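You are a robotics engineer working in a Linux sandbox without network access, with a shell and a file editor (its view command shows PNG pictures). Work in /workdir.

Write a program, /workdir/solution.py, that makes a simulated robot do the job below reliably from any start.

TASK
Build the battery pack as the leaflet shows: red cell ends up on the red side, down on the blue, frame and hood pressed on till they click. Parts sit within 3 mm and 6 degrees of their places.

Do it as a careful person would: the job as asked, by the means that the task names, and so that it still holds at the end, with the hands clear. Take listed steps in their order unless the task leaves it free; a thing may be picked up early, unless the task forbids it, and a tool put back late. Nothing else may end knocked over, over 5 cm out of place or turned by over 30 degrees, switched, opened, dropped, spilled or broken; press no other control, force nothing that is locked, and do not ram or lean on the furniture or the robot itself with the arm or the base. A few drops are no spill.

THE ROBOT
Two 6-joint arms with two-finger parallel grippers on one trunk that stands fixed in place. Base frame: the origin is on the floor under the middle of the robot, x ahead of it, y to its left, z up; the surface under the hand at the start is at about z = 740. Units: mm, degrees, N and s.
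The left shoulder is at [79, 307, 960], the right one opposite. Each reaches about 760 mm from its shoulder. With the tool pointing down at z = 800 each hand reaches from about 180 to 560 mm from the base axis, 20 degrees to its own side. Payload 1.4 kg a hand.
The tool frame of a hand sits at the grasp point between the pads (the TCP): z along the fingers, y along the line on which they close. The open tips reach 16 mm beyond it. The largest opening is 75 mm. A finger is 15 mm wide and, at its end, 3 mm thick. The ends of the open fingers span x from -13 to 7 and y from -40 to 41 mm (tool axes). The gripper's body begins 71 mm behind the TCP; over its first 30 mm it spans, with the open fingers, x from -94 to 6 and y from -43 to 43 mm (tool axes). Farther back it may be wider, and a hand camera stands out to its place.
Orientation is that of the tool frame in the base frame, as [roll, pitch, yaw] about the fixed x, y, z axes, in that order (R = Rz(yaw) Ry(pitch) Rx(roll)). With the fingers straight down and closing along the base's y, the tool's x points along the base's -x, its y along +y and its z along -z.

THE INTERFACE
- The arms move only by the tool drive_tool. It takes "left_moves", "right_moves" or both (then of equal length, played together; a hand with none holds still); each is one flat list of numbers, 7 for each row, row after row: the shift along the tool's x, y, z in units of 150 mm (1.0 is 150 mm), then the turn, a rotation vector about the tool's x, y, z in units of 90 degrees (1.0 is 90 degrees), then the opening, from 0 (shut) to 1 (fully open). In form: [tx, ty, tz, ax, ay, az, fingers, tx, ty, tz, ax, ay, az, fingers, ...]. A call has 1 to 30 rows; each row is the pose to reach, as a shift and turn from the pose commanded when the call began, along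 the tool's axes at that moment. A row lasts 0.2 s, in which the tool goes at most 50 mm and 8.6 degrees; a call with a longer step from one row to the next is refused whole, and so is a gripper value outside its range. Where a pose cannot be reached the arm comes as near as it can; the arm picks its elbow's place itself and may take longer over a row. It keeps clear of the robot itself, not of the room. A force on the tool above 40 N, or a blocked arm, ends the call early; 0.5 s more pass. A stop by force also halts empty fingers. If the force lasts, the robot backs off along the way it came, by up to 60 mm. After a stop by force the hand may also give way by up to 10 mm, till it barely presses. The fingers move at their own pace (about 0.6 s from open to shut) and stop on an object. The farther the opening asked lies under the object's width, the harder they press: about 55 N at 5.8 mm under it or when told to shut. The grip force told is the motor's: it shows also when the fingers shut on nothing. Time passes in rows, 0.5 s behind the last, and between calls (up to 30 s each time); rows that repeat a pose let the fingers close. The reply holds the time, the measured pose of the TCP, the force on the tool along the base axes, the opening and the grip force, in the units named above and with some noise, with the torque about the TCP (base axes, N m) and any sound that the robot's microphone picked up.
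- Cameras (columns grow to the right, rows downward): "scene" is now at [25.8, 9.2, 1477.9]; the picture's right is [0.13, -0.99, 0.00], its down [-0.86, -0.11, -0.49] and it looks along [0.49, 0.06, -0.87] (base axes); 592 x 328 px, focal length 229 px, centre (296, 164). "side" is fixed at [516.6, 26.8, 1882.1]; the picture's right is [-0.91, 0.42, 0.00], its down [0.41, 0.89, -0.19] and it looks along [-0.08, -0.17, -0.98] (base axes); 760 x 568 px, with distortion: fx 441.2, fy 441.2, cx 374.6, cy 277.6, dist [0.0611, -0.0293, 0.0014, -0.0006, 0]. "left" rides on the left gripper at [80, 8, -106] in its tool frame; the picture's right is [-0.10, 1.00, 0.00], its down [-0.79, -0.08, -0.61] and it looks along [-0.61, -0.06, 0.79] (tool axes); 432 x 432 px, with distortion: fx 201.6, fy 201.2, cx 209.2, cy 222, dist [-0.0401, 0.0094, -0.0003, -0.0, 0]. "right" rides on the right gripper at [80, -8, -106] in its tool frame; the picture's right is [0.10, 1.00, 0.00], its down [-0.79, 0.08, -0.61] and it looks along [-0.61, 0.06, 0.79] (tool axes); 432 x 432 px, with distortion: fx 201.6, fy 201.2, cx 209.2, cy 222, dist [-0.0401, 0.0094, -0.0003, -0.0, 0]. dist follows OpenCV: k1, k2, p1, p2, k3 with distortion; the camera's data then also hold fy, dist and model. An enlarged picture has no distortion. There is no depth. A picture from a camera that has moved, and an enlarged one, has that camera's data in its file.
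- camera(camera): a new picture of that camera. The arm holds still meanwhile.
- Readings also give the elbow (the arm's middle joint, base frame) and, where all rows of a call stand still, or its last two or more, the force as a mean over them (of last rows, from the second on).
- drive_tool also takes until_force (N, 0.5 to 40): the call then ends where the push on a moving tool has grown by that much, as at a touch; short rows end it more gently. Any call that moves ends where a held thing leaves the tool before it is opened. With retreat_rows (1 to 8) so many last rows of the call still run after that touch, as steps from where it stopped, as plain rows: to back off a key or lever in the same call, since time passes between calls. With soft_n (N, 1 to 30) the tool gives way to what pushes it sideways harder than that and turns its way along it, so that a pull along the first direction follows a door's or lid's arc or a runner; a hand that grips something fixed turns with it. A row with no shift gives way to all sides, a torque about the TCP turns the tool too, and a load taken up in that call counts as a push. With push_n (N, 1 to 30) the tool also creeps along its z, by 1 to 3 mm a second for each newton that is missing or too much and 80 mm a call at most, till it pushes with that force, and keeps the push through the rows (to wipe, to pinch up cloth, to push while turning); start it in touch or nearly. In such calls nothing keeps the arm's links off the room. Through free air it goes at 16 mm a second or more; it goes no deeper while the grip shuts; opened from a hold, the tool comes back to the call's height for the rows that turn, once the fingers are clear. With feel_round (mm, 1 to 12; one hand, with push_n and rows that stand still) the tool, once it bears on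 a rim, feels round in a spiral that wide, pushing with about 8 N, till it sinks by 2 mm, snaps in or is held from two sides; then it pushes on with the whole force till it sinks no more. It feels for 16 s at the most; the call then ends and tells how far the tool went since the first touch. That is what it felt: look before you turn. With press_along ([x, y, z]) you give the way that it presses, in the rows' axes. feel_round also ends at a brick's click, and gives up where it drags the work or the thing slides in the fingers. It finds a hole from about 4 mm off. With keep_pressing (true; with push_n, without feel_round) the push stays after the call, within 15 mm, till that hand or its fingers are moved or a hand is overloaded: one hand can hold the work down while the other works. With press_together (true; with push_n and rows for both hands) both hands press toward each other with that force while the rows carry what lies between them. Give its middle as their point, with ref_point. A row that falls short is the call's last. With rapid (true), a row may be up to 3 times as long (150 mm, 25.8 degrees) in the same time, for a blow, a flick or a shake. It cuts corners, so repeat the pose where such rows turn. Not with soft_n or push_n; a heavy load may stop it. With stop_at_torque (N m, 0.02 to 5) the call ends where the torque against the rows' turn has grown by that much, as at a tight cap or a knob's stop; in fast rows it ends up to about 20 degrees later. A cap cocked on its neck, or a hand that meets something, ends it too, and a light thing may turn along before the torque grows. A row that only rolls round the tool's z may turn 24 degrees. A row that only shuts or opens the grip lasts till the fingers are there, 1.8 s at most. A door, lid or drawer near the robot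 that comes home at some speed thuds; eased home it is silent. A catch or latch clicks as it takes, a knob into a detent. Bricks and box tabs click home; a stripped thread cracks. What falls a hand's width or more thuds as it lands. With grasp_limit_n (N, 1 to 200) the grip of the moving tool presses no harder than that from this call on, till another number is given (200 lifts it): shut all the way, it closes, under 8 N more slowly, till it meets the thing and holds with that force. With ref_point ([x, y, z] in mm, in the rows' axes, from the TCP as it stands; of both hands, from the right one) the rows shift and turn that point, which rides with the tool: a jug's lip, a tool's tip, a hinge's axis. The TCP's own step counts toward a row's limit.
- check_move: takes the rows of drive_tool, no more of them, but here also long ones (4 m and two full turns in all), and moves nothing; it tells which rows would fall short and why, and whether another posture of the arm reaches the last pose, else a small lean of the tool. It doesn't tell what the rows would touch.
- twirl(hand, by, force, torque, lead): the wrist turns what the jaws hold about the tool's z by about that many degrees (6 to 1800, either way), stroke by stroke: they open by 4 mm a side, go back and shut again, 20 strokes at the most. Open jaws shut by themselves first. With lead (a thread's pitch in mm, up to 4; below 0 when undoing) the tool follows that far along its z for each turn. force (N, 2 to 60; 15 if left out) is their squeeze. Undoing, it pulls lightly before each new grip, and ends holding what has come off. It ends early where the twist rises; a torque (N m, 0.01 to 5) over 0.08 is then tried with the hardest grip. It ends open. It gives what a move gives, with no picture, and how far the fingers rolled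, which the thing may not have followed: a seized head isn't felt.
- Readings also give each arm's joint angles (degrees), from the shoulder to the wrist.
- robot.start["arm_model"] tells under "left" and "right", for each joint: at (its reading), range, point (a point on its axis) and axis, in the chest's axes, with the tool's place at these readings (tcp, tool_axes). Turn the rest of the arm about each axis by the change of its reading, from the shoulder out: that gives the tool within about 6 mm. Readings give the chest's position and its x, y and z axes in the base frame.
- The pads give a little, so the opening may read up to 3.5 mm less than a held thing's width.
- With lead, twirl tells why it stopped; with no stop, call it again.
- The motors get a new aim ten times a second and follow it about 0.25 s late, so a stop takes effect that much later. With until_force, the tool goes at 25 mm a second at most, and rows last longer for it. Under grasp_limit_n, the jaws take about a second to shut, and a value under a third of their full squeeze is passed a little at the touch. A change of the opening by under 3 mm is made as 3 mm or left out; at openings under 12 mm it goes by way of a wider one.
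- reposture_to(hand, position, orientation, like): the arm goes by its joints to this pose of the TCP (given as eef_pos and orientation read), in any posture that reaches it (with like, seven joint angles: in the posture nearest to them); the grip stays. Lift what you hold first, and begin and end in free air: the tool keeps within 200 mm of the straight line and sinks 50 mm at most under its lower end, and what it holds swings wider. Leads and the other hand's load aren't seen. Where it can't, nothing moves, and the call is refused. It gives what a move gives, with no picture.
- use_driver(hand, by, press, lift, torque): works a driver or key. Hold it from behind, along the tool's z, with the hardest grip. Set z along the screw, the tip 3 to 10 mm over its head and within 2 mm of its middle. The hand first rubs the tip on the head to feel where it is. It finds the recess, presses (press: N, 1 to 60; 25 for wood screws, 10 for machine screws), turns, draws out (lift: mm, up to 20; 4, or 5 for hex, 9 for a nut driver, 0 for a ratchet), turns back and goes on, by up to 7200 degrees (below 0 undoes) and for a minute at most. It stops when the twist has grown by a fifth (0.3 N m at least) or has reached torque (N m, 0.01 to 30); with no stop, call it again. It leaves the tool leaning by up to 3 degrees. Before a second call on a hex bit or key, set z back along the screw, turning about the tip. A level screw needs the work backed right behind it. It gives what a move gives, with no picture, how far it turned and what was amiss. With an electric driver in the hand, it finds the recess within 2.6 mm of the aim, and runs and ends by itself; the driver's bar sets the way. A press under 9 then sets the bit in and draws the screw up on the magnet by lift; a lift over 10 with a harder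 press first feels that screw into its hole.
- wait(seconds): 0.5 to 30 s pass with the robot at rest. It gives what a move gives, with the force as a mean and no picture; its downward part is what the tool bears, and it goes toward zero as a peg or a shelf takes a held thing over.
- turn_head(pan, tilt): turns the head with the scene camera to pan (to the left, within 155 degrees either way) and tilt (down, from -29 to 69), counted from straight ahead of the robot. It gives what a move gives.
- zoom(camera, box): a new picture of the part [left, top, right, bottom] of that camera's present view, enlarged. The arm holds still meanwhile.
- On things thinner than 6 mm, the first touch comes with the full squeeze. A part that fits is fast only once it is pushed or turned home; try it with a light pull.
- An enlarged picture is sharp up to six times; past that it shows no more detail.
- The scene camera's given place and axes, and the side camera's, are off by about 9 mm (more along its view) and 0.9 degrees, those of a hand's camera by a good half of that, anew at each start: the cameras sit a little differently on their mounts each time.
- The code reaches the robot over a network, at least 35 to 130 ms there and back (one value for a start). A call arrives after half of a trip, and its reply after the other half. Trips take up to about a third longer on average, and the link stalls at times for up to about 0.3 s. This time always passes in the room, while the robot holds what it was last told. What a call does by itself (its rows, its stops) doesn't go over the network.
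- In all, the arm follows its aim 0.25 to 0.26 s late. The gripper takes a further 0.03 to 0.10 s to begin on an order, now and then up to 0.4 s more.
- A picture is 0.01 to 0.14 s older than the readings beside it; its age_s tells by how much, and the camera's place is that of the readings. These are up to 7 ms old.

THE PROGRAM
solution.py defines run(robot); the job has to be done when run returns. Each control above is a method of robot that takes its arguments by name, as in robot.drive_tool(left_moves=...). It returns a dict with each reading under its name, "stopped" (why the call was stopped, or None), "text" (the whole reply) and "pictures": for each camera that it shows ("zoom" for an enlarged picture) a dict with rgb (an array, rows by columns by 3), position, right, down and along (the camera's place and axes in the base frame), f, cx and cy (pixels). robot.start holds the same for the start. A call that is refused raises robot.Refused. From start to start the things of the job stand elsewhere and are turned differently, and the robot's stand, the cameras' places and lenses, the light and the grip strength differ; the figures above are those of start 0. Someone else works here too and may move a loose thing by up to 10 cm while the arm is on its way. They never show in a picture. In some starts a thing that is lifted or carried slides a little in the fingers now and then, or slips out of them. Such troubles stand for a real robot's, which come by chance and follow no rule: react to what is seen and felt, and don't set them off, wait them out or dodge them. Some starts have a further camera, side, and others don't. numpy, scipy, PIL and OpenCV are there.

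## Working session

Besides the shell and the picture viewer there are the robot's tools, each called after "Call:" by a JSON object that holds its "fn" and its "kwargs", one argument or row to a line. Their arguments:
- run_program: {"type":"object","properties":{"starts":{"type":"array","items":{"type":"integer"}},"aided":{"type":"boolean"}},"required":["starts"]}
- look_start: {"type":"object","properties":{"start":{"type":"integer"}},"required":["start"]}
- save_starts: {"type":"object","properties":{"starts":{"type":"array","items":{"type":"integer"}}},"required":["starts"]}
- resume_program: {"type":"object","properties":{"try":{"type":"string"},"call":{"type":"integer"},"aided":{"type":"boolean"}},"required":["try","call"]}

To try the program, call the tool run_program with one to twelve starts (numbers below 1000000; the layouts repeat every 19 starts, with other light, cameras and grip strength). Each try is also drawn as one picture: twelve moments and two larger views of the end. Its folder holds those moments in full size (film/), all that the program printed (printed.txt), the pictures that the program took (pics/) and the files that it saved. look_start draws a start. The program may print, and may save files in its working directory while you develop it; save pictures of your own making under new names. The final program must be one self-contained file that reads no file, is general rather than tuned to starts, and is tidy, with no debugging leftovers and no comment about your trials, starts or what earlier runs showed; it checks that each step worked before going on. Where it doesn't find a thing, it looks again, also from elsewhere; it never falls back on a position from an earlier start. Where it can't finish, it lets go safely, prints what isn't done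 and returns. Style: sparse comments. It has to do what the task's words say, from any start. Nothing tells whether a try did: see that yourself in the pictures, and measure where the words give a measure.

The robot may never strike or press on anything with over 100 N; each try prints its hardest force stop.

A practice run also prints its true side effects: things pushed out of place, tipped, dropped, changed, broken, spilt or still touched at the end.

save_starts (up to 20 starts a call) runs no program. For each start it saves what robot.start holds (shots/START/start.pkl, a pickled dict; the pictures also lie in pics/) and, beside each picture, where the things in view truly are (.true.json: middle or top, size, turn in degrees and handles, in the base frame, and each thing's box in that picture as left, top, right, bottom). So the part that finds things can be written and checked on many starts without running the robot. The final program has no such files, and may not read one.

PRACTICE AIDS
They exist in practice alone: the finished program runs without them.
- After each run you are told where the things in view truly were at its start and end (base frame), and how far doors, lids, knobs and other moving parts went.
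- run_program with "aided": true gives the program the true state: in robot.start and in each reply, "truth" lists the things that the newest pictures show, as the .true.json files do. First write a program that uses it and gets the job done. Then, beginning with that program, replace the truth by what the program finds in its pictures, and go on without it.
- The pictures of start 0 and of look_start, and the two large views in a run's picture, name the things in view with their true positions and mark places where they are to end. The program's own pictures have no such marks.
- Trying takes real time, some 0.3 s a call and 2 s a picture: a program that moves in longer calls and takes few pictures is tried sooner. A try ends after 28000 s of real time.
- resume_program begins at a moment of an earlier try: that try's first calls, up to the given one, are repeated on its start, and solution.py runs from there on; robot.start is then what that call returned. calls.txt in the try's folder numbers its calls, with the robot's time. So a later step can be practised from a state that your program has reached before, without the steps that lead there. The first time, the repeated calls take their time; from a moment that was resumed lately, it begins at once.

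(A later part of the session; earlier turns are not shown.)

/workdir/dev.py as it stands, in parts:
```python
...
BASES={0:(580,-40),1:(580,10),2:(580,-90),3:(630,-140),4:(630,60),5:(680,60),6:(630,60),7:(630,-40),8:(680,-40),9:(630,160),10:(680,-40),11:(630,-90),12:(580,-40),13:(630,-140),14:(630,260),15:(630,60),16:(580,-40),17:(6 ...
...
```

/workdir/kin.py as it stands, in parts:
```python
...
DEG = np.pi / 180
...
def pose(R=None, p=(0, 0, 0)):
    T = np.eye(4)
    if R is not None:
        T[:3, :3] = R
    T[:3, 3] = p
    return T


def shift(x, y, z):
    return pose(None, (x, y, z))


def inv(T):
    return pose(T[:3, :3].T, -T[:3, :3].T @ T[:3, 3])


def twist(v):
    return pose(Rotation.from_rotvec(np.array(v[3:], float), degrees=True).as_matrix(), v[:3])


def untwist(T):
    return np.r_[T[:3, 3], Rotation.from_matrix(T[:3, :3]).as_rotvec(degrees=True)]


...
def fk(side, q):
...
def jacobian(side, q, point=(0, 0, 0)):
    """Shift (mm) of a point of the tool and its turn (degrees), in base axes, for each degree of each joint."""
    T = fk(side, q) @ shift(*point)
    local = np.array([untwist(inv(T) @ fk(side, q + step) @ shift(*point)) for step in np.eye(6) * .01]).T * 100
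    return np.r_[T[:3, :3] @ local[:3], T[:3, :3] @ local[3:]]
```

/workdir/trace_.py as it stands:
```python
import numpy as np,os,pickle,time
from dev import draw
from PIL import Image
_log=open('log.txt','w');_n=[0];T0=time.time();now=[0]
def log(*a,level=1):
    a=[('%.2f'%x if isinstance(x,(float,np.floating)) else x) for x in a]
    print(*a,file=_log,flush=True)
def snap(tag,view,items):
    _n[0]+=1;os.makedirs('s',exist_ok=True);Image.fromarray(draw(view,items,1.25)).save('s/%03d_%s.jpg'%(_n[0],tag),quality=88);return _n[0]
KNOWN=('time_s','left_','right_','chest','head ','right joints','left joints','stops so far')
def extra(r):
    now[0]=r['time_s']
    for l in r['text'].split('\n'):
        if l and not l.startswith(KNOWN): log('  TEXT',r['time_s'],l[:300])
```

Call:
{"fn": "run_program", "kwargs": {
  "starts": [3,11,5,2]
}}

```text
start 3: the program ran to its end; ended at 341 s after 149 calls; force stops 0; side effects: none; picture: runs/026_start3/film.png
truly, at the start (base frame, mm): green pack cell middle [499.0, 214.0, 775.0], turned 6.0 degrees; green pack cell middle [372.0, -6.0, 775.0], turned -160.0 degrees; green pack cell middle [476.0, -236.0, 775.0], turned -111.0 degrees; green pack cell middle [592.0, 28.0, 779.0], turned -115.0 degrees; green pack cell middle [568.0, 95.0, 779.0], turned -115.0 degrees; green pack cell middle [634.0, 119.0, 779.0], turned -115.0 degrees; red bus bar middle [412.0, -177.0, 754.0], turned -172.0 degrees; blue bus bar middle [553.0, -192.0, 754.0], turned -72.0 degrees; green circuit board middle [499.0, -58.0, 749.0], turned -93.0 degrees; white spacer frame middle [509.0, -333.0, 749.0], turned -179.0 degrees; clear pack hood middle [475.0, -476.0, 773.0], turned 87.0 degrees; thing middle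 [571.0, 465.0, 778.0], turned -90.0 degrees; pack base middle [630.0, -140.0, 781.0], turned -90.0 degrees; thing middle [571.0, 675.0, 778.0], turned -90.0 degrees
truly, at the end (base frame, mm): green pack cell middle [499.0, 214.0, 775.0], turned 6.0 degrees; green pack cell middle [372.0, -6.0, 775.0], turned -160.0 degrees; green pack cell middle [476.0, -236.0, 775.0], turned -111.0 degrees; green pack cell middle [592.0, 28.0, 779.0], turned -115.0 degrees; green pack cell middle [568.0, 95.0, 779.0], turned -115.0 degrees; green pack cell middle [634.0, 119.0, 779.0], turned -115.0 degrees; red bus bar middle [412.0, -177.0, 754.0], turned -172.0 degrees; blue bus bar middle [553.0, -192.0, 754.0], turned -72.0 degrees; green circuit board middle [499.0, -58.0, 749.0], turned -93.0 degrees; white spacer frame middle [509.0, -333.0, 749.0], turned -179.0 degrees; clear pack hood middle [475.0, -476.0, 773.0], turned 87.0 degrees

start 11: the program ran to its end; ended at 314 s after 144 calls; force stops 0; side effects: none; picture: runs/026_start11/film.png
truly, at the start (base frame, mm): green pack cell middle [351.0, -31.0, 775.0], turned 24.0 degrees; green pack cell middle [639.0, 47.0, 775.0], turned 121.0 degrees; green pack cell middle [562.0, 160.0, 775.0], turned -179.0 degrees; green pack cell middle [504.0, 139.0, 779.0], turned -88.0 degrees; green pack cell middle [452.0, 187.0, 779.0], turned -88.0 degrees; green pack cell middle [500.0, 239.0, 779.0], turned -88.0 degrees; red bus bar middle [779.0, -210.0, 754.0], turned -179.0 degrees; blue bus bar middle [383.0, -342.0, 754.0], turned 68.0 degrees; green circuit board middle [491.0, -60.0, 749.0], turned 131.0 degrees; white spacer frame middle [531.0, -264.0, 749.0], turned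 -58.0 degrees; clear pack hood middle [505.0, -411.0, 773.0], turned -22.0 degrees; thing middle [571.0, 515.0, 778.0], turned -90.0 degrees; pack base middle [630.0, -90.0, 781.0], turned -90.0 degrees; yellow cell holder middle [477.0, 188.0, 751.0], turned -88.0 degrees
truly, at the end (base frame, mm): green pack cell middle [351.0, -31.0, 775.0], turned 24.0 degrees; green pack cell middle [639.0, 47.0, 775.0], turned 121.0 degrees; green pack cell middle [562.0, 160.0, 775.0], turned -179.0 degrees; green pack cell middle [504.0, 139.0, 779.0], turned -88.0 degrees; green pack cell middle [452.0, 187.0, 779.0], turned -88.0 degrees; green pack cell middle [500.0, 239.0, 779.0], turned -88.0 degrees; red bus bar middle [779.0, -210.0, 754.0], turned -179.0 degrees; blue bus bar middle [383.0, -342.0, 754.0], turned 68.0 degrees; green circuit board middle [491.0, -60.0, 749.0], turned 131.0 degrees; white spacer frame middle [531.0, -264.0, 749.0], turned -58.0 degrees; clear pack hood middle [505.0, -411.0, 773.0], turned -22.0 degrees

start 5: the program ran to its end; ended at 321 s after 146 calls; force stops 0; side effects: none; picture: runs/026_start5/film.png
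truly, at the start (base frame, mm): green pack cell middle [464.0, 456.0, 775.0], turned 21.0 degrees; green pack cell middle [570.0, 77.0, 775.0], turned -17.0 degrees; green pack cell middle [488.0, 143.0, 775.0], turned 130.0 degrees; green pack cell middle [597.0, 266.0, 779.0], turned -103.0 degrees; green pack cell middle [560.0, 326.0, 779.0], turned -103.0 degrees; green pack cell middle [620.0, 363.0, 779.0], turned -103.0 degrees; red bus bar middle [656.0, -124.0, 754.0], turned 67.0 degrees; blue bus bar middle [531.0, -228.0, 754.0], turned -130.0 degrees; green circuit board middle [420.0, 47.0, 749.0], turned -117.0 degrees; white spacer frame middle [445.0, -90.0, 749.0], turned -160.0 degrees; clear pack hood middle [372.0, -341.0, 773.0], turned -20.0 degrees; thing middle [619.0, -545.0, 779.0], turned -90.0 degrees; yellow cell holder middle [584.0, 320.0, 751.0], turned -103.0 degrees
truly, at the end (base frame, mm): green pack cell middle [464.0, 456.0, 775.0], turned 21.0 degrees; green pack cell middle [570.0, 77.0, 775.0], turned -17.0 degrees; green pack cell middle [488.0, 143.0, 775.0], turned 130.0 degrees; green pack cell middle [597.0, 266.0, 779.0], turned -103.0 degrees; green pack cell middle [560.0, 326.0, 779.0], turned -103.0 degrees; green pack cell middle [620.0, 363.0, 779.0], turned -103.0 degrees; red bus bar middle [656.0, -124.0, 754.0], turned 67.0 degrees; blue bus bar middle [531.0, -228.0, 754.0], turned -130.0 degrees; green circuit board middle [420.0, 47.0, 749.0], turned -117.0 degrees; white spacer frame middle [445.0, -90.0, 749.0], turned -160.0 degrees; clear pack hood middle [372.0, -341.0, 773.0], turned -20.0 degrees

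start 2: the program ran to its end; ended at 307 s after 143 calls; force stops 0; side effects: none; picture: runs/026_start2/film.png
truly, at the start (base frame, mm): green pack cell middle [457.0, 298.0, 775.0], turned -2.0 degrees; green pack cell middle [441.0, 24.0, 775.0], turned 162.0 degrees; green pack cell middle [647.0, 108.0, 775.0], turned -110.0 degrees; green pack cell middle [485.0, 140.0, 779.0], turned -90.0 degrees; green pack cell middle [435.0, 190.0, 779.0], turned -90.0 degrees; green pack cell middle [485.0, 240.0, 779.0], turned -90.0 degrees; red bus bar middle [444.0, -323.0, 754.0], turned -161.0 degrees; blue bus bar middle [453.0, -153.0, 754.0], turned 105.0 degrees; green circuit board middle [355.0, -200.0, 749.0], turned 82.0 degrees; white spacer frame middle [495.0, -516.0, 749.0], turned 145.0 degrees; clear pack hood middle [224.0, -263.0, 773.0], turned 104.0 degrees; thing middle [521.0, 515.0, 778.0], turned -90.0 degrees; yellow cell holder middle [460.0, 190.0, 751.0], turned -90.0 degrees; pack base middle [580.0, -90.0, 781.0], turned -90.0 degrees; thing middle [627.0, 515.0, 778.0], turned -90.0 degrees; thing middle [521.0, 725.0, 778.0], turned -90.0 degrees
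truly, at the end (base frame, mm): green pack cell middle [457.0, 298.0, 775.0], turned -2.0 degrees; green pack cell middle [441.0, 24.0, 775.0], turned 162.0 degrees; green pack cell middle [647.0, 108.0, 775.0], turned -110.0 degrees; green pack cell middle [485.0, 140.0, 779.0], turned -90.0 degrees; green pack cell middle [435.0, 190.0, 779.0], turned -90.0 degrees; green pack cell middle [485.0, 240.0, 779.0], turned -90.0 degrees; red bus bar middle [444.0, -323.0, 754.0], turned -161.0 degrees; blue bus bar middle [453.0, -153.0, 754.0], turned 105.0 degrees; green circuit board middle [355.0, -200.0, 749.0], turned 82.0 degrees; white spacer frame middle [495.0, -516.0, 749.0], turned 145.0 degrees; clear pack hood middle [224.0, -263.0, 773.0], turned 104.0 degrees
```

```bash
cd /workdir; cat > cal.py <<'E'
from dev import *
from scipy.optimize import least_squares
def load(s):
    D=pickle.load(open('runs/026_start%d/cal.pkl'%s,'rb'));B=shift(*BASES[s%19],740)
    return {side:[(q,m,B@inv(seen)@inv(m)) for sd,q,m,seen,I,aim in D if sd==side] for side in(1,-1)}
def res(T,M):
    return np.r_[M[:3,3]-T[:3,3],T[:3,:3]@untwist(inv(T)@M)[3:]]
def grav(side,q): 
    J=jacobian(side,q,(-44,0,-120));return J[2]/DEG/1000
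MODELS={'none':(0,lambda s,q,x:fk(s,q)),
 'joints':(6,lambda s,q,x:fk(s,q+x)),
 'toolrot':(3,lambda s,q,x:fk(s,q)@twist(np.r_[0,0,0,x])),
 'tool6':(6,lambda s,q,x:fk(s,q)@twist(x)),
 'joints+t':(9,lambda s,q,x:fk(s,q+x[:6])@shift(*x[6:])),
 'joints+w':(9,lambda s,q,x:shift(*x[6:])@fk(s,q+x[:6])),
 'joints+tool6':(12,lambda s,q,x:fk(s,q+x[:6])@twist(x[6:])),
 'joints+grav':(9,lambda s,q,x:fk(s,q+x[:6]+np.r_[0,x[6:],0,0]*grav(s,q))),
 'jointsrot':(6,lambda s,q,x:pose(fk(s,q+x)[:3,:3],fk(s,q)[:3,3])),
}
if __name__=='__main__':
  for s in (3,11,5,2):
    for side,D in load(s).items():
        print('start',s,side,len(D))
        for name,(n,f) in MODELS.items():
            W=np.array([1,1,1,3,3,3])
            R=lambda x:np.array([res(f(side,q,x),M) for q,m,M in D])
            x=least_squares(lambda x:np.r_[(R(x)*W).ravel(),x*.05],np.zeros(n),loss='soft_l1',f_scale=3).x if n else np.zeros(0)
            r=R(x);print('  %-13s'%name,np.sqrt((r**2).mean(0)).round(1),x.round(1))
E
python3 cal.py 2>&1 | sed 's/  */ /g' | head -90
```

```text
start 3 1 22
 none [16.4 10.6 16.2 2.6 5.9 0.4] []
 joints [6.4 5. 4.1 0.4 0.5 0.4] [-2.5 -5.2 8.6 -9.2 -2.8 -1. ]
 toolrot [16.4 10.6 16.2 2.6 3.8 2.6] [ 1.7 -4.2 0.9]
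 tool6 [ 7.8 10.7 12.3 2.6 3.8 2.6] [ 5.2 -13.1 -13.7 1.7 -4.2 0.9]
 joints+t [5.2 5. 3.7 0.3 0.5 0.4] [-2.6 -3.6 6.7 -9. -2.8 -1.1 2.5 2.1 -7.7]
 joints+w [1.6 1.5 0.9 0.2 0.2 0.3] [ -0.9 1.5 -1.5 -6.3 -1.7 -0. -34. 6.7 5.5]
 joints+tool6 [5. 4.8 3.7 0.4 0.5 0.4] [-2.5 -3.5 6.5 -8.7 -2.6 -0. 2.4 1.3 -7.9 -0.2 -0.4 -1. ]
 joints+grav [5.6 4.6 2.4 0.6 0.6 0.4] [-2.5 -9.6 9.4 -8.3 -2.8 -1.1 -8.8 2.7 8.9]
 jointsrot [16.4 10.6 16.2 0.2 0.1 0.3] [-1.2 -2.1 -2.1 -2.1 -2. -0.2]
start 3 -1 22
 none [3. 4.6 8.1 2.6 2.7 2.2] []
 joints [2.8 3.6 3. 0.2 0.3 0.2] [-0.1 2.2 -2.8 3.6 0.2 -2.9]
 toolrot [3. 4.6 8.1 1.3 2. 0.9] [ 0.8 2.1 -2.9]
 tool6 [2.2 3.1 5.5 1.3 2. 0.9] [ 4. -3.6 4.5 0.8 2.1 -2.9]
 joints+t [3. 3.5 3. 0.2 0.3 0.2] [-0.1 2.1 -2.7 3.7 0.2 -2.9 -0.1 0.1 0.8]
 joints+w [1.2 1.5 1. 0.2 0.2 0.2] [ 0.1 -0.6 0.8 3. 0.4 -2.7 13.8 1.9 -3. ]
 joints+tool6 [2.9 3.6 3. 0.2 0.3 0.2] [-0.2 2.1 -2.7 3.7 0.1 -1.8 -0.1 -0.8 0.8 0.2 -0. -1.2]
 joints+grav [1.8 3.9 1.1 0.3 0.5 0.2] [-0.1 4.2 -5.8 3.5 0.3 -2.9 4.4 -9.9 -2.6]
 jointsrot [3. 4.6 8.1 0.2 0.2 0.2] [ 0.1 1.1 1.1 1.1 0.3 -2.8]
start 11 1 22
 none [1.4 1.7 2.2 2.5 1.9 1.1] []
 joints [1.1 1.2 1.2 0.2 0.2 0.3] [-0.6 -0.1 0.3 -0.2 -1.9 2.5]
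 toolrot [1.4 1.7 2.2 0.8 0.8 0.5] [-1.1 -0.3 2.9]
 tool6 [1.1 1.3 1. 0.8 0.8 0.5] [ 1.1 2. 0.5 -1.1 -0.3 2.9]
 joints+t [1. 1.1 1.2 0.2 0.2 0.3] [-0.5 -0.1 0.2 -0.2 -1.9 2.6 0.7 -0.5 0.2]
 joints+w [1. 1.2 1.1 0.2 0.2 0.3] [-0.3 -0. 0.4 -0.4 -1.7 2.7 -1. -2.1 0.6]
 joints+tool6 [1. 1.2 1.1 0.1 0.1 0.2] [-0.5 0. 0.1 0. -1.8 1.5 0.6 0.5 0.1 -0.1 -0.3 1.1]
 joints+grav [1.1 1.2 1. 0.2 0.2 0.3] [-0.6 -0.7 0.5 -0.6 -1.9 2.5 -1.3 0.6 -5.4]
 jointsrot [1.4 1.7 2.2 0.2 0.2 0.3] [-0.6 -0. -0. -0. -2. 2.5]
start 11 -1 22
 none [ 9.7 6.1 13.9 2.1 5.1 0.5] []
 joints [6.2 5.7 4.9 0.2 0.6 0.3] [ 0.9 -4.6 6.5 -7.1 0.9 1. ]
 toolrot [ 9.7 6.1 13.9 2. 3.9 1.5] [-0.1 -2.7 0.6]
 tool6 [3.6 4. 9.7 2. 3.9 1.5] [ -1.6 5.1 -13.4 -0.1 -2.7 0.6]
 joints+t [6. 3.4 3.9 0.2 0.5 0.3] [ 0.9 -2.5 4.7 -7.3 0.8 0.9 2.8 0.1 -10.5]
 joints+w [1.2 1.5 1.1 0.2 0.2 0.2] [ -0. 0.3 -0.4 -5.4 0.4 0.3 -26.7 -1.4 3.5]
 joints+tool6 [5.9 3.3 3.8 0.2 0.5 0.3] [ 0.8 -2.5 4.6 -7.2 0.6 0.5 2.8 0.2 -10.6 0.4 -0.1 0.4]
 joints+grav [5. 5.9 3.3 0.4 0.8 0.2] [ 1. -8.2 7.5 -6.3 0.9 1.1 -8.4 4.3 5.1]
 jointsrot [ 9.7 6.1 13.9 0.1 0.2 0.2] [-0. -1.8 -1.8 -1.8 0.4 0.3]
start 5 1 22
 none [4.9 6.3 9.5 2.2 2.3 0.4] []
 joints [4.3 2.9 1.9 0.2 0.4 0.2] [ 0.4 2. -2.4 3.2 -0.5 1.2]
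 toolrot [4.9 6.3 9.5 1.6 1.7 1. ] [0.1 1.8 0.7]
 tool6 [5.5 4.6 4.6 1.6 1.7 1. ] [6.7 2.7 6. 0.1 1.8 0.7]
 joints+t [4.5 2.3 2. 0.2 0.4 0.2] [ 0.4 1.4 -1.9 3.3 -0.5 1.1 0.2 0.8 3.1]
 joints+w [3.7 1.5 1.5 0.2 0.2 0.2] [-0.2 -0.2 0.1 3.1 -0.8 0.7 11. 1.3 -4.1]
 joints+tool6 [4.5 2.3 2. 0.2 0.4 0.3] [ 0.4 1.4 -1.9 3.2 -0.6 0.9 0.2 0.9 3.2 0. 0. 0.2]
 joints+grav [3.8 3.1 1.3 0.3 0.4 0.2] [ 0.4 3.5 -4. 3. -0.5 1.1 3.3 -5. -3.7]
 jointsrot [4.9 6.3 9.5 0.2 0.2 0.2] [-0.3 1. 1. 1. -0.9 0.6]
start 5 -1 22
 none [2.6 7.2 5.7 3.1 2.8 2.2] []
 joints [2. 1.5 1.4 0.2 0.5 0.4] [-1.4 -0.4 1. 0.2 -2.5 3.5]
 toolrot [2.6 7.2 5.7 0.6 1.1 0.5] [-1.3 -0.7 4.3]
 tool6 [3.7 5.1 3.2 0.6 1.1 0.5] [ 6.5 3. -0.7 -1.3 -0.7 4.3]
 joints+t [1.7 1.6 1.2 0.2 0.5 0.4] [-1.3 -0.1 0.6 0.2 -2.5 3.5 1.4 -0. -1.6]
 joints+w [1.5 1.3 1.3 0.2 0.4 0.3] [-0.4 -0.4 0.7 0.4 -2. 4.1 3.9 -8. -1.2]
 joints+tool6 [1.8 1.5 1.1 0.2 0.3 0.3] [-1.2 0. 0.4 0.5 -2.1 2.2 1.1 1.1 -1.5 -0.1 -0.6 1.4]
 joints+grav [1.7 1.5 1.2 0.3 0.5 0.4] [-1.4 -1.2 1.2 -0.4 -2.5 3.5 -1.6 0.8 -8.2]
 jointsrot [2.6 7.2 5.7 0.2 0.4 0.3] [-0.3 0.2 0.2 0.2 -1.9 4.1]
start 2 1 21
 none [4. 2.7 2. 1.8 1. 1.8] []
 joints [1.5 1.2 1.7 0.2 0.2 0.2] [ 0.4 -1. 1.7 -1. 0.8 -2.4]
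 toolrot [4. 2.7 2. 0.3 0.3 0.4] [ 0.1 -0.6 -2.6]
 tool6 [1.2 1.9 1.9 0.3 0.3 0.4] [ 1.9 -2.5 -3. 0.1 -0.6 -2.6]
 joints+t [1.2 1.3 1.5 0.2 0.2 0.2] [ 0.4 -0.6 1.3 -1. 0.8 -2.4 1. -0.7 -1.8]
 joints+w [1. 1. 1. 0.2 0.2 0.2] [ 0.4 0.2 0.2 -0.9 0.8 -2.4 -4.9 3.1 1.8]
 joints+tool6 [1.1 1.2 1.5 0.2 0.2 0.2] [ 0.4 -0.5 1.1 -0.8 0.8 -1.6 0.9 -1.2 -2. -0.2 -0.2 -0.8]
 joints+grav [1.3 1.2 1.1 0.2 0.3 0.2] [ 0.4 -2.4 2. -1. 0.8 -2.4 -2.9 1. 0.1]
 jointsrot [4. 2.7 2. 0.2 0.1 0.2] [ 0.3 -0.2 -0.2 -0.2 0.7 -2.5]
start 2 -1 22
 none [3.1 6. 5.5 3. 1.6 2.5] []
 joints [2.9 3.3 1.9 0.3 0.4 0.2] [ 0. 1.6 -1.8 2.7 0.9 -3.1]
 toolrot [3.1 6. 5.5 1.3 1.6 0.6] [ 1.5 1.2 -3.3]
 tool6 [3.4 3.2 2.4 1.3 1.6 0.6] [ 3.6 -5.1 3.3 1.5 1.2 -3.3]
 joints+t [3.4 2.8 1.5 0.3 0.5 0.2] [-0.1 1.3 -1.9 3. 0.9 -3.2 1.3 1. 2.2]
 joints+w [1.7 1.3 0.8 0.3 0.4 0.2] [ 0.6 -0.3 1.4 1.5 1.1 -2.6 11.5 0.5 1.5]
 joints+tool6 [3.4 2.9 1.5 0.3 0.5 0.2] [-0.1 1.4 -2. 3.1 0.8 -1.7 1.2 -0.2 2.1 0.1 -0.2 -1.5]
 joints+grav [2.5 3.3 0.9 0.4 0.4 0.2] [ 0. 3.3 -3.1 2.6 0.9 -3.1 4. -4.2 -3.3]
 jointsrot [3.1 6. 5.5 0.3 0.4 0.2] [ 0.4 0.9 0.9 0.9 1. -2.8]
```

```bash
cd /workdir && ls && wc -l *.py
```

```text
__pycache__
arm.py
bd.py
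build.py
cal.py
d.py
dev.py
ed.py
eyes.py
hl.py
hl2.py
job.py
kin.py
lay.py
lg
mont.py
old
parts.py
pics
pl.py
plan.py
runs
shots
sm.py
solution.py
start0
survey.py
tc.py
th.py
th2.py
tp.py
trace_.py
ts.py
vis.py
x1.py
x2.py
x3.py
xb.sh
xbegin.py
   195 arm.py
    10 bd.py
     9 build.py
    28 cal.py
     8 d.py
    29 dev.py
     7 ed.py
   251 eyes.py
     6 hl.py
    10 hl2.py
   334 job.py
   117 kin.py
    10 lay.py
    12 mont.py
   176 parts.py
     9 pl.py
   343 plan.py
    18 sm.py
  1855 solution.py
   171 survey.py
    15 tc.py
    18 th.py
    13 th2.py
    32 tp.py
    14 trace_.py
    11 ts.py
   243 vis.py
    14 x1.py
    26 x2.py
    22 x3.py
    14 xbegin.py
  4020 total
```

```bash
cd /workdir && cat kin.py arm.py
```

```text
"""Builds the battery pack: cells, frame, bus bars, board and hood, each guided home by a hand camera."""
import re

import cv2
import numpy as np
from scipy.spatial.transform import Rotation

DEG = np.pi / 180
TABLE = 740.
JOINT_LOW = np.array([-140, -88, 2, -88, -80, -118])
JOINT_HIGH = np.array([140, 118, 175, 88, 80, 118])
STIFFNESS = np.array([80, 80, 80, 10, 10, 10]) * 1000 * DEG ** 2  # N mm for a degree squared
WRIST = np.array([44, 0, 166.3])


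def rx(a):
    c, s = np.cos(a * DEG), np.sin(a * DEG)
    return np.array([[1, 0, 0], [0, c, -s], [0, s, c]])


def ry(a):
    c, s = np.cos(a * DEG), np.sin(a * DEG)
    return np.array([[c, 0, s], [0, 1, 0], [-s, 0, c]])


def rz(a):
    c, s = np.cos(a * DEG), np.sin(a * DEG)
    return np.array([[c, -s, 0], [s, c, 0], [0, 0, 1]])


def pose(R=None, p=(0, 0, 0)):
    T = np.eye(4)
    if R is not None:
        T[:3, :3] = R
    T[:3, 3] = p
    return T


def shift(x, y, z):
    return pose(None, (x, y, z))


def inv(T):
    return pose(T[:3, :3].T, -T[:3, :3].T @ T[:3, 3])


def twist(v):
    return pose(Rotation.from_rotvec(np.array(v[3:], float), degrees=True).as_matrix(), v[:3])


def untwist(T):
    return np.r_[T[:3, 3], Rotation.from_matrix(T[:3, :3]).as_rotvec(degrees=True)]


def apply(T, P):
    return np.asarray(P, float) @ T[:3, :3].T + T[:3, 3]


def norm(v):
    return np.linalg.norm(v, axis=-1)


def lean(T):
    return np.arccos(np.clip(T[2, 2], -1, 1)) / DEG


def grid(xs, ys, zs):
    return np.array(np.meshgrid(xs, ys, zs, indexing='ij'), float).reshape(3, -1).T


def tool(azimuth, tilt, roll=0):
    """Fingers down, then tilted outward toward the azimuth."""
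    return rz(azimuth) @ ry(180 - tilt) @ rz(roll)


def fk(side, q):
    R = rz(q[0])
    p = np.array([60, 300 * side, 960.]) + R @ (20, 0, 0)
    for angle, link in zip(q[1:4], ((0, 0, 264), (-60, 0, 245), (0, 0, 74))):
        R = R @ ry(angle)
        p = p + R @ link
    R = R @ rx(q[4]) @ rz(q[5])
    return pose(R, p + R @ WRIST)


def ik(side, T):
    """Joint angles for one pose or many, and how much room (about mm) they leave to the arm's limits."""
    R = T[..., :3, :3]
    x, y, z = np.moveaxis(T[..., :3, 3] - R @ WRIST - (60, 300 * side, 960), -1, 0)
    azimuth = np.arctan2(y, x)
    c, s = np.cos(azimuth)[..., None], np.sin(azimuth)[..., None]
    ahead, left = c * R[..., 0, :] + s * R[..., 1, :], c * R[..., 1, :] - s * R[..., 0, :]
    pitch = np.arctan2(ahead[..., 2], R[..., 2, 2]) % (2 * np.pi)
    r, z = np.hypot(x, y) - 20 - 74 * np.sin(pitch), z - 74 * np.cos(pitch)
    upper, fore, span = 264, 252.24, np.hypot(r, z)
    bend = np.arccos(np.clip((span ** 2 - upper ** 2 - fore ** 2) / (2 * upper * fore), -1, 1))
    shoulder = np.arctan2(r, z) - np.arctan2(fore * np.sin(bend), upper + fore * np.cos(bend))
    elbow = bend + 13.76 * DEG
    q = np.stack([azimuth, shoulder, elbow, pitch - shoulder - elbow, -np.arcsin(np.clip(left[..., 2], -1, 1)),
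                  np.arctan2(left[..., 0], left[..., 1])], -1) / DEG
    return q, np.minimum(upper + fore - span, 2 * np.minimum(q - JOINT_LOW, JOINT_HIGH - q).min(-1))


def forearm(side, q):
    """Points along the forearm, for one posture or many."""
    azimuth, shoulder, elbow = np.moveaxis(q[..., :3, None] * DEG, -2, 0)
    part = 252.24 * np.array([0, .33, .67, 1])
    r = 20 + 264 * np.sin(shoulder) + part * np.sin(shoulder + elbow - 13.76 * DEG)
    z = 960 + 264 * np.cos(shoulder) + part * np.cos(shoulder + elbow - 13.76 * DEG)
    return np.stack([60 + r * np.cos(azimuth), 300 * side + r * np.sin(azimuth), z], -1)


def jacobian(side, q, point=(0, 0, 0)):
    """Shift (mm) of a point of the tool and its turn (degrees), in base axes, for each degree of each joint."""
    T = fk(side, q) @ shift(*point)
    local = np.array([untwist(inv(T) @ fk(side, q + step) @ shift(*point)) for step in np.eye(6) * .01]).T * 100
    return np.r_[T[:3, :3] @ local[:3], T[:3, :3] @ local[3:]]
from plan import *  #dev
from trace_ import *  #dev

PLAY = np.array([.3, .5, .5, .6, .35, .3])  # degrees by which a joint trails its command
WEIGHTS = dict(plus=.68, minus=.68, frame=.3, red=.3, blue=.3, board=.2, hood=1.2)


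class Trouble(Exception):
    """A step went wrong and has to be begun again."""


class Arm:
    """One arm. Its true joints are the readings plus an offset that the pictures teach."""

    def __init__(self, robot, name):
        self.robot, self.name, self.side = robot, name, 1 if name == 'left' else -1
        self.offset, self.trusted, self.lead = np.zeros(6), np.zeros(6), np.array([-PLAY, PLAY])
        self.held, self.hold, self.hop, self.gripped, self.clicks = None, None, None, 0, 0
        self.note(robot.start)
        self.aim, self.opening, self.unsure, self.seen_at = self.q, 75., True, self.q
        if name not in robot.start.get('pictures', {}): robot.start.setdefault('pictures', {}).update(robot.camera(camera=name)['pictures'])  #dev
        self.lens = robot.start['pictures'][name]
        self.mount = inv(fk(self.side, self.q)) @ camera_pose(self.lens)
        self.hand, self.calibrated, self.parked = Hand(self.mount[:3, 3]), False, False

    def note(self, reply):
        turn = Rotation.from_euler('xyz', reply[self.name + '_orientation'], degrees=True)
        self.q = ik(self.side, pose(turn.as_matrix(), reply[self.name + '_eef_pos']))[0]
        self.width = reply[self.name + '_width']
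        self.force = np.array(reply.get(self.name + '_mean force', reply[self.name + '_ft_force']))
        self.reply = reply

    @property
    def tcp(self):
        return fk(self.side, self.q + self.offset)

    def azimuth(self, point):
        return np.arctan2(point[1] - 300 * self.side, point[0] - 60) / DEG

    def reach(self, T):
        q, room = ik(self.side, T)
        read = q - self.offset
        bend = np.maximum(read[..., 2] - 13.76, 0) * DEG
        return q, np.minimum(np.minimum(room, 516 * (1 - np.cos(bend / 2)) + 3),
                             2 * np.minimum(read - JOINT_LOW, JOINT_HIGH - read).min(-1))

    def jump(self, q):
        """Go by the joints, which also settles where the arm is commanded to be."""
        T = fk(self.side, q)
        angles = Rotation.from_matrix(T[:3, :3]).as_euler('xyz', degrees=True)
        self.note(self.robot.reposture_to(hand=self.name, position=T[:3, 3].tolist(), orientation=angles.tolist(),
                                          like=list(self.reply[self.name + '_joint angles'])))
        self.aim, self.unsure = q, False

    def drive(self, aims, opening=None):
        """Command these joint angles, one row each."""
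        self.opening = self.opening if opening is None else float(np.clip(opening, 0, 75))
        pending, calls, last = list(aims)[::-1], [], self.aim
        while pending:
            step = untwist(inv(fk(self.side, last)) @ fk(self.side, pending[-1]))
            if norm(step[:3]) > 47 or norm(step[3:]) > 7.6:
                pending.append((last + pending[-1]) / 2)
                continue
            if not calls or len(calls[-1]) == 30 or norm(calls[-1][-1][1][3:]) > 82:
                calls.append([])
                back = inv(fk(self.side, last))
            last = pending.pop()
            calls[-1].append((last, untwist(back @ fk(self.side, last))))
        for rows in calls:
            moves = [np.r_[move / ((150,) * 3 + (90,) * 3), self.opening / 75] for _, move in rows]
            self.note(self.robot.drive_tool(**{self.name + '_moves': np.concatenate(moves).tolist()}))
            self.aim, self.parked = rows[-1][0], False
            self.clicks += bool(re.search('heard:.*(snap|click)', self.reply['text']))
            extra(self.reply)  #dev
            if self.reply['stopped'] or 'out of reach' in self.reply['text']:
                self.aim, self.unsure = self.q, True
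                raise Trouble('the %s arm %s' % (self.name, 'was stopped' if self.reply['stopped'] else 'fell short'))

    def give(self, force, point, q=None):
        """How far the command must lie beyond the joints for the tool's point to push with that force."""
        return jacobian(self.side, self.q + self.offset if q is None else q, point)[:3].T @ force / STIFFNESS

    def follow(self, qs, opening=None, free=True):
        """Move through these true postures, leading each joint by its play."""
        sag = 0
        if self.held:
            sag = self.give((0, 0, WEIGHTS[self.held.kind]), apply(inv(self.hold), self.held.middle), qs[-1])
        qs = np.array(qs) - self.offset
        still = np.abs(qs - self.q).max(0) < .05
        lead, last, aims = np.clip(self.aim - self.q - sag, *self.lead), self.q, []
        lead[2:4] = self.lead[:, 2:4].mean(0)
        for q in qs:
            moving = (np.abs(q - last) > .004) & ~still
            lead = np.where(moving, np.where(q > last, self.lead[1], self.lead[0]), lead)
            aims.append(np.where(still, self.q, q) + lead + sag)
            last = q
        before = self.q
        self.drive(aims + aims[-1:], opening)
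        lag = self.aim - self.q - sag
        if free and not self.unsure:
            for way, known in zip((-1, 1), self.lead):
                sure = (lead == known) & ~still & (np.abs(lag - known) < 1.2)
                known[sure] += ((lag - known) * np.where(np.abs(self.q - before) < .1, .7, .3))[sure]
                known[:] = way * np.clip(way * known, -.3, 1.5)
        log('    mv', self.name[0], 'dq', last - before, 'err', self.q - last, 'lag', lag, level=2)  #dev
        log('    LAG', self.side, *(self.q), *np.sign(lead - self.lead.mean(0)) * ~still, *lag, *(last - before), int(free), int(bool(self.held)))  #dev

    def glide(self, T, pace=8, **how):
        """Straight to T, gently at both ends; pace is in mm or twice degrees for a row."""
        start = self.tcp
        step = untwist(inv(start) @ T)
        t = np.linspace(0, 1, 4 + int(1.5 * max(norm(step[:3]), 2 * norm(step[3:])) / pace))[1:]
        qs, room = ik(self.side, np.array([start @ twist(step * k) for k in t * t * (3 - 2 * t)]))
        if room.min() < -3:
            raise Trouble('a pose is out of the reach of the %s arm' % self.name)
        self.follow(qs, **how)

    def sweep(self, qs, opening=None):
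        """Along a planned path, gently at both ends."""
        qs = np.r_[[self.q + self.offset], qs]
        Ts = np.array([fk(self.side, q) for q in qs])
        far = np.maximum(norm(np.diff(Ts[:, :3, 3], axis=0)), 5 * np.abs(np.diff(qs, axis=0)).max(1))
        far = np.r_[0, np.cumsum(far)]
        t = np.linspace(0, 1, 5 + int(far[-1] / (18 if self.held else 24)))[1:]
        at = far[-1] * t * t * (3 - 2 * t)
        self.follow(np.array([np.interp(at, far, joint) for joint in qs.T]).T, opening)

    def nudge(self, T, point, height, turn):
        """Bring a point of the tool to its place in T with as few joints as the leeway in height and turn allows."""
        q = self.q + self.offset
        now, goal = self.tcp @ shift(*point), T @ shift(*point)
        wanted = np.r_[goal[:3, 3] - now[:3, 3], now[:3, :3] @ untwist(inv(now) @ goal)[3:]]
        leeway = np.array([.25, .25, height, turn, turn, turn])
        J = jacobian(self.side, q, point) / leeway[:, None]
        for joints in ([4, 5], [2, 4, 5], [1, 2, 4, 5], [1, 2, 3, 4, 5], [0, 1, 2, 4, 5], [0, 1, 2, 3, 4, 5]):
            step = np.zeros(6)
            step[joints] = np.linalg.lstsq(J[:, joints], wanted / leeway, rcond=1e-4)[0]
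            if np.abs(J @ step - wanted / leeway).max() < 1:
                break
        if np.abs(step).max() > 4:
            return self.glide(T, 4)
        self.follow([q + step * k for k in (.1, .4, .8, 1)])

    def downhill(self, point):
        """Shift of a point of the tool for each mm that the shoulder alone lowers it, and the degrees that takes."""
        way = jacobian(self.side, self.q + self.offset, point)[:3, 1]
        return way / -way[2], 1 / -way[2]

    def sink(self, point, depth):
        """Lower a point with the shoulder alone, as the wrist sticks and jumps."""
        step = np.eye(6)[1] * self.downhill(point)[1] * depth
        self.follow([self.q + self.offset + step * k for k in np.linspace(0, 1, 6)[1:]], free=False)

    def push(self, force, point):
        """Press down with a point of the tool, beyond the joints' play, and ease off again."""
        per_newton = self.give((.08 * (force > 8), 0, -1), point)
        play = np.where(per_newton > 0, self.lead[1], self.lead[0]) * np.minimum(np.abs(per_newton) / .15, 1)
        ramp = np.r_[force * np.array([.1, .3, .55, .8, 1, 1, 1, 1]), np.minimum(force, (force * .6, force * .3, 1))]
        start = apply(self.tcp, point)  #dev
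        self.drive([self.q + play + per_newton * f for f in ramp])
        self.drive([self.q] * 2)
        log('    push', force, 'moved', apply(self.tcp, point) - start, 'clicks', self.clicks)  #dev

    def set_fingers(self, opening):
        self.drive([self.aim] * 4, opening)

    def zoom(self, box):
        view = View(self.robot.zoom(camera=self.name, box=[float(v) for v in box])['pictures']['zoom'])
        view.cam = self.tcp @ self.mount
        return view

    def look(self, points):
        """An enlarged picture that holds these points of the room."""
        X = apply(inv(self.tcp @ self.mount), points)
        uv = X[:, :2] / np.maximum(X[:, 2:], 20) * self.lens['f'] + (self.lens['cx'], self.lens['cy'])
        size = np.array(self.lens['rgb'].shape[1::-1])
        lo, hi = np.clip(uv.min(0), 0, size), np.clip(uv.max(0), 0, size)
        side = np.clip((hi - lo).max() + 8, 76, size.min() - 60)
        corner = np.clip((lo + hi - side) / 2, 0, size - side)
        return self.zoom(np.r_[corner, corner + side])

    def find_mount(self):
        """Where the camera truly sits, from how it sees the fingers."""
        self.set_fingers(55)
        centre = np.array([self.lens['cx'], self.lens['cy']])
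        view = self.zoom(np.r_[centre - (75, 55), centre + (75, 95)])
        shape, T = finger_outline(self.width), inv(self.mount)
        guess = slide(view, shape, [shift(0, 0, z) @ T for z in range(-18, 19, 3)], 70)
        T, quality, _ = refine(view, shape, guess, (6, 6, 6, .5, .5, .5), reach=(8, 5, 3, 3), prior=T)
        log('mount', self.name, untwist(self.mount @ T), quality)  #dev
        snap('mount', view, [(shape, T)])  #dev
        if quality > .55:
            self.mount, self.calibrated = inv(T), True
            self.hand = Hand(self.mount[:3, 3])
        return self.calibrated
```

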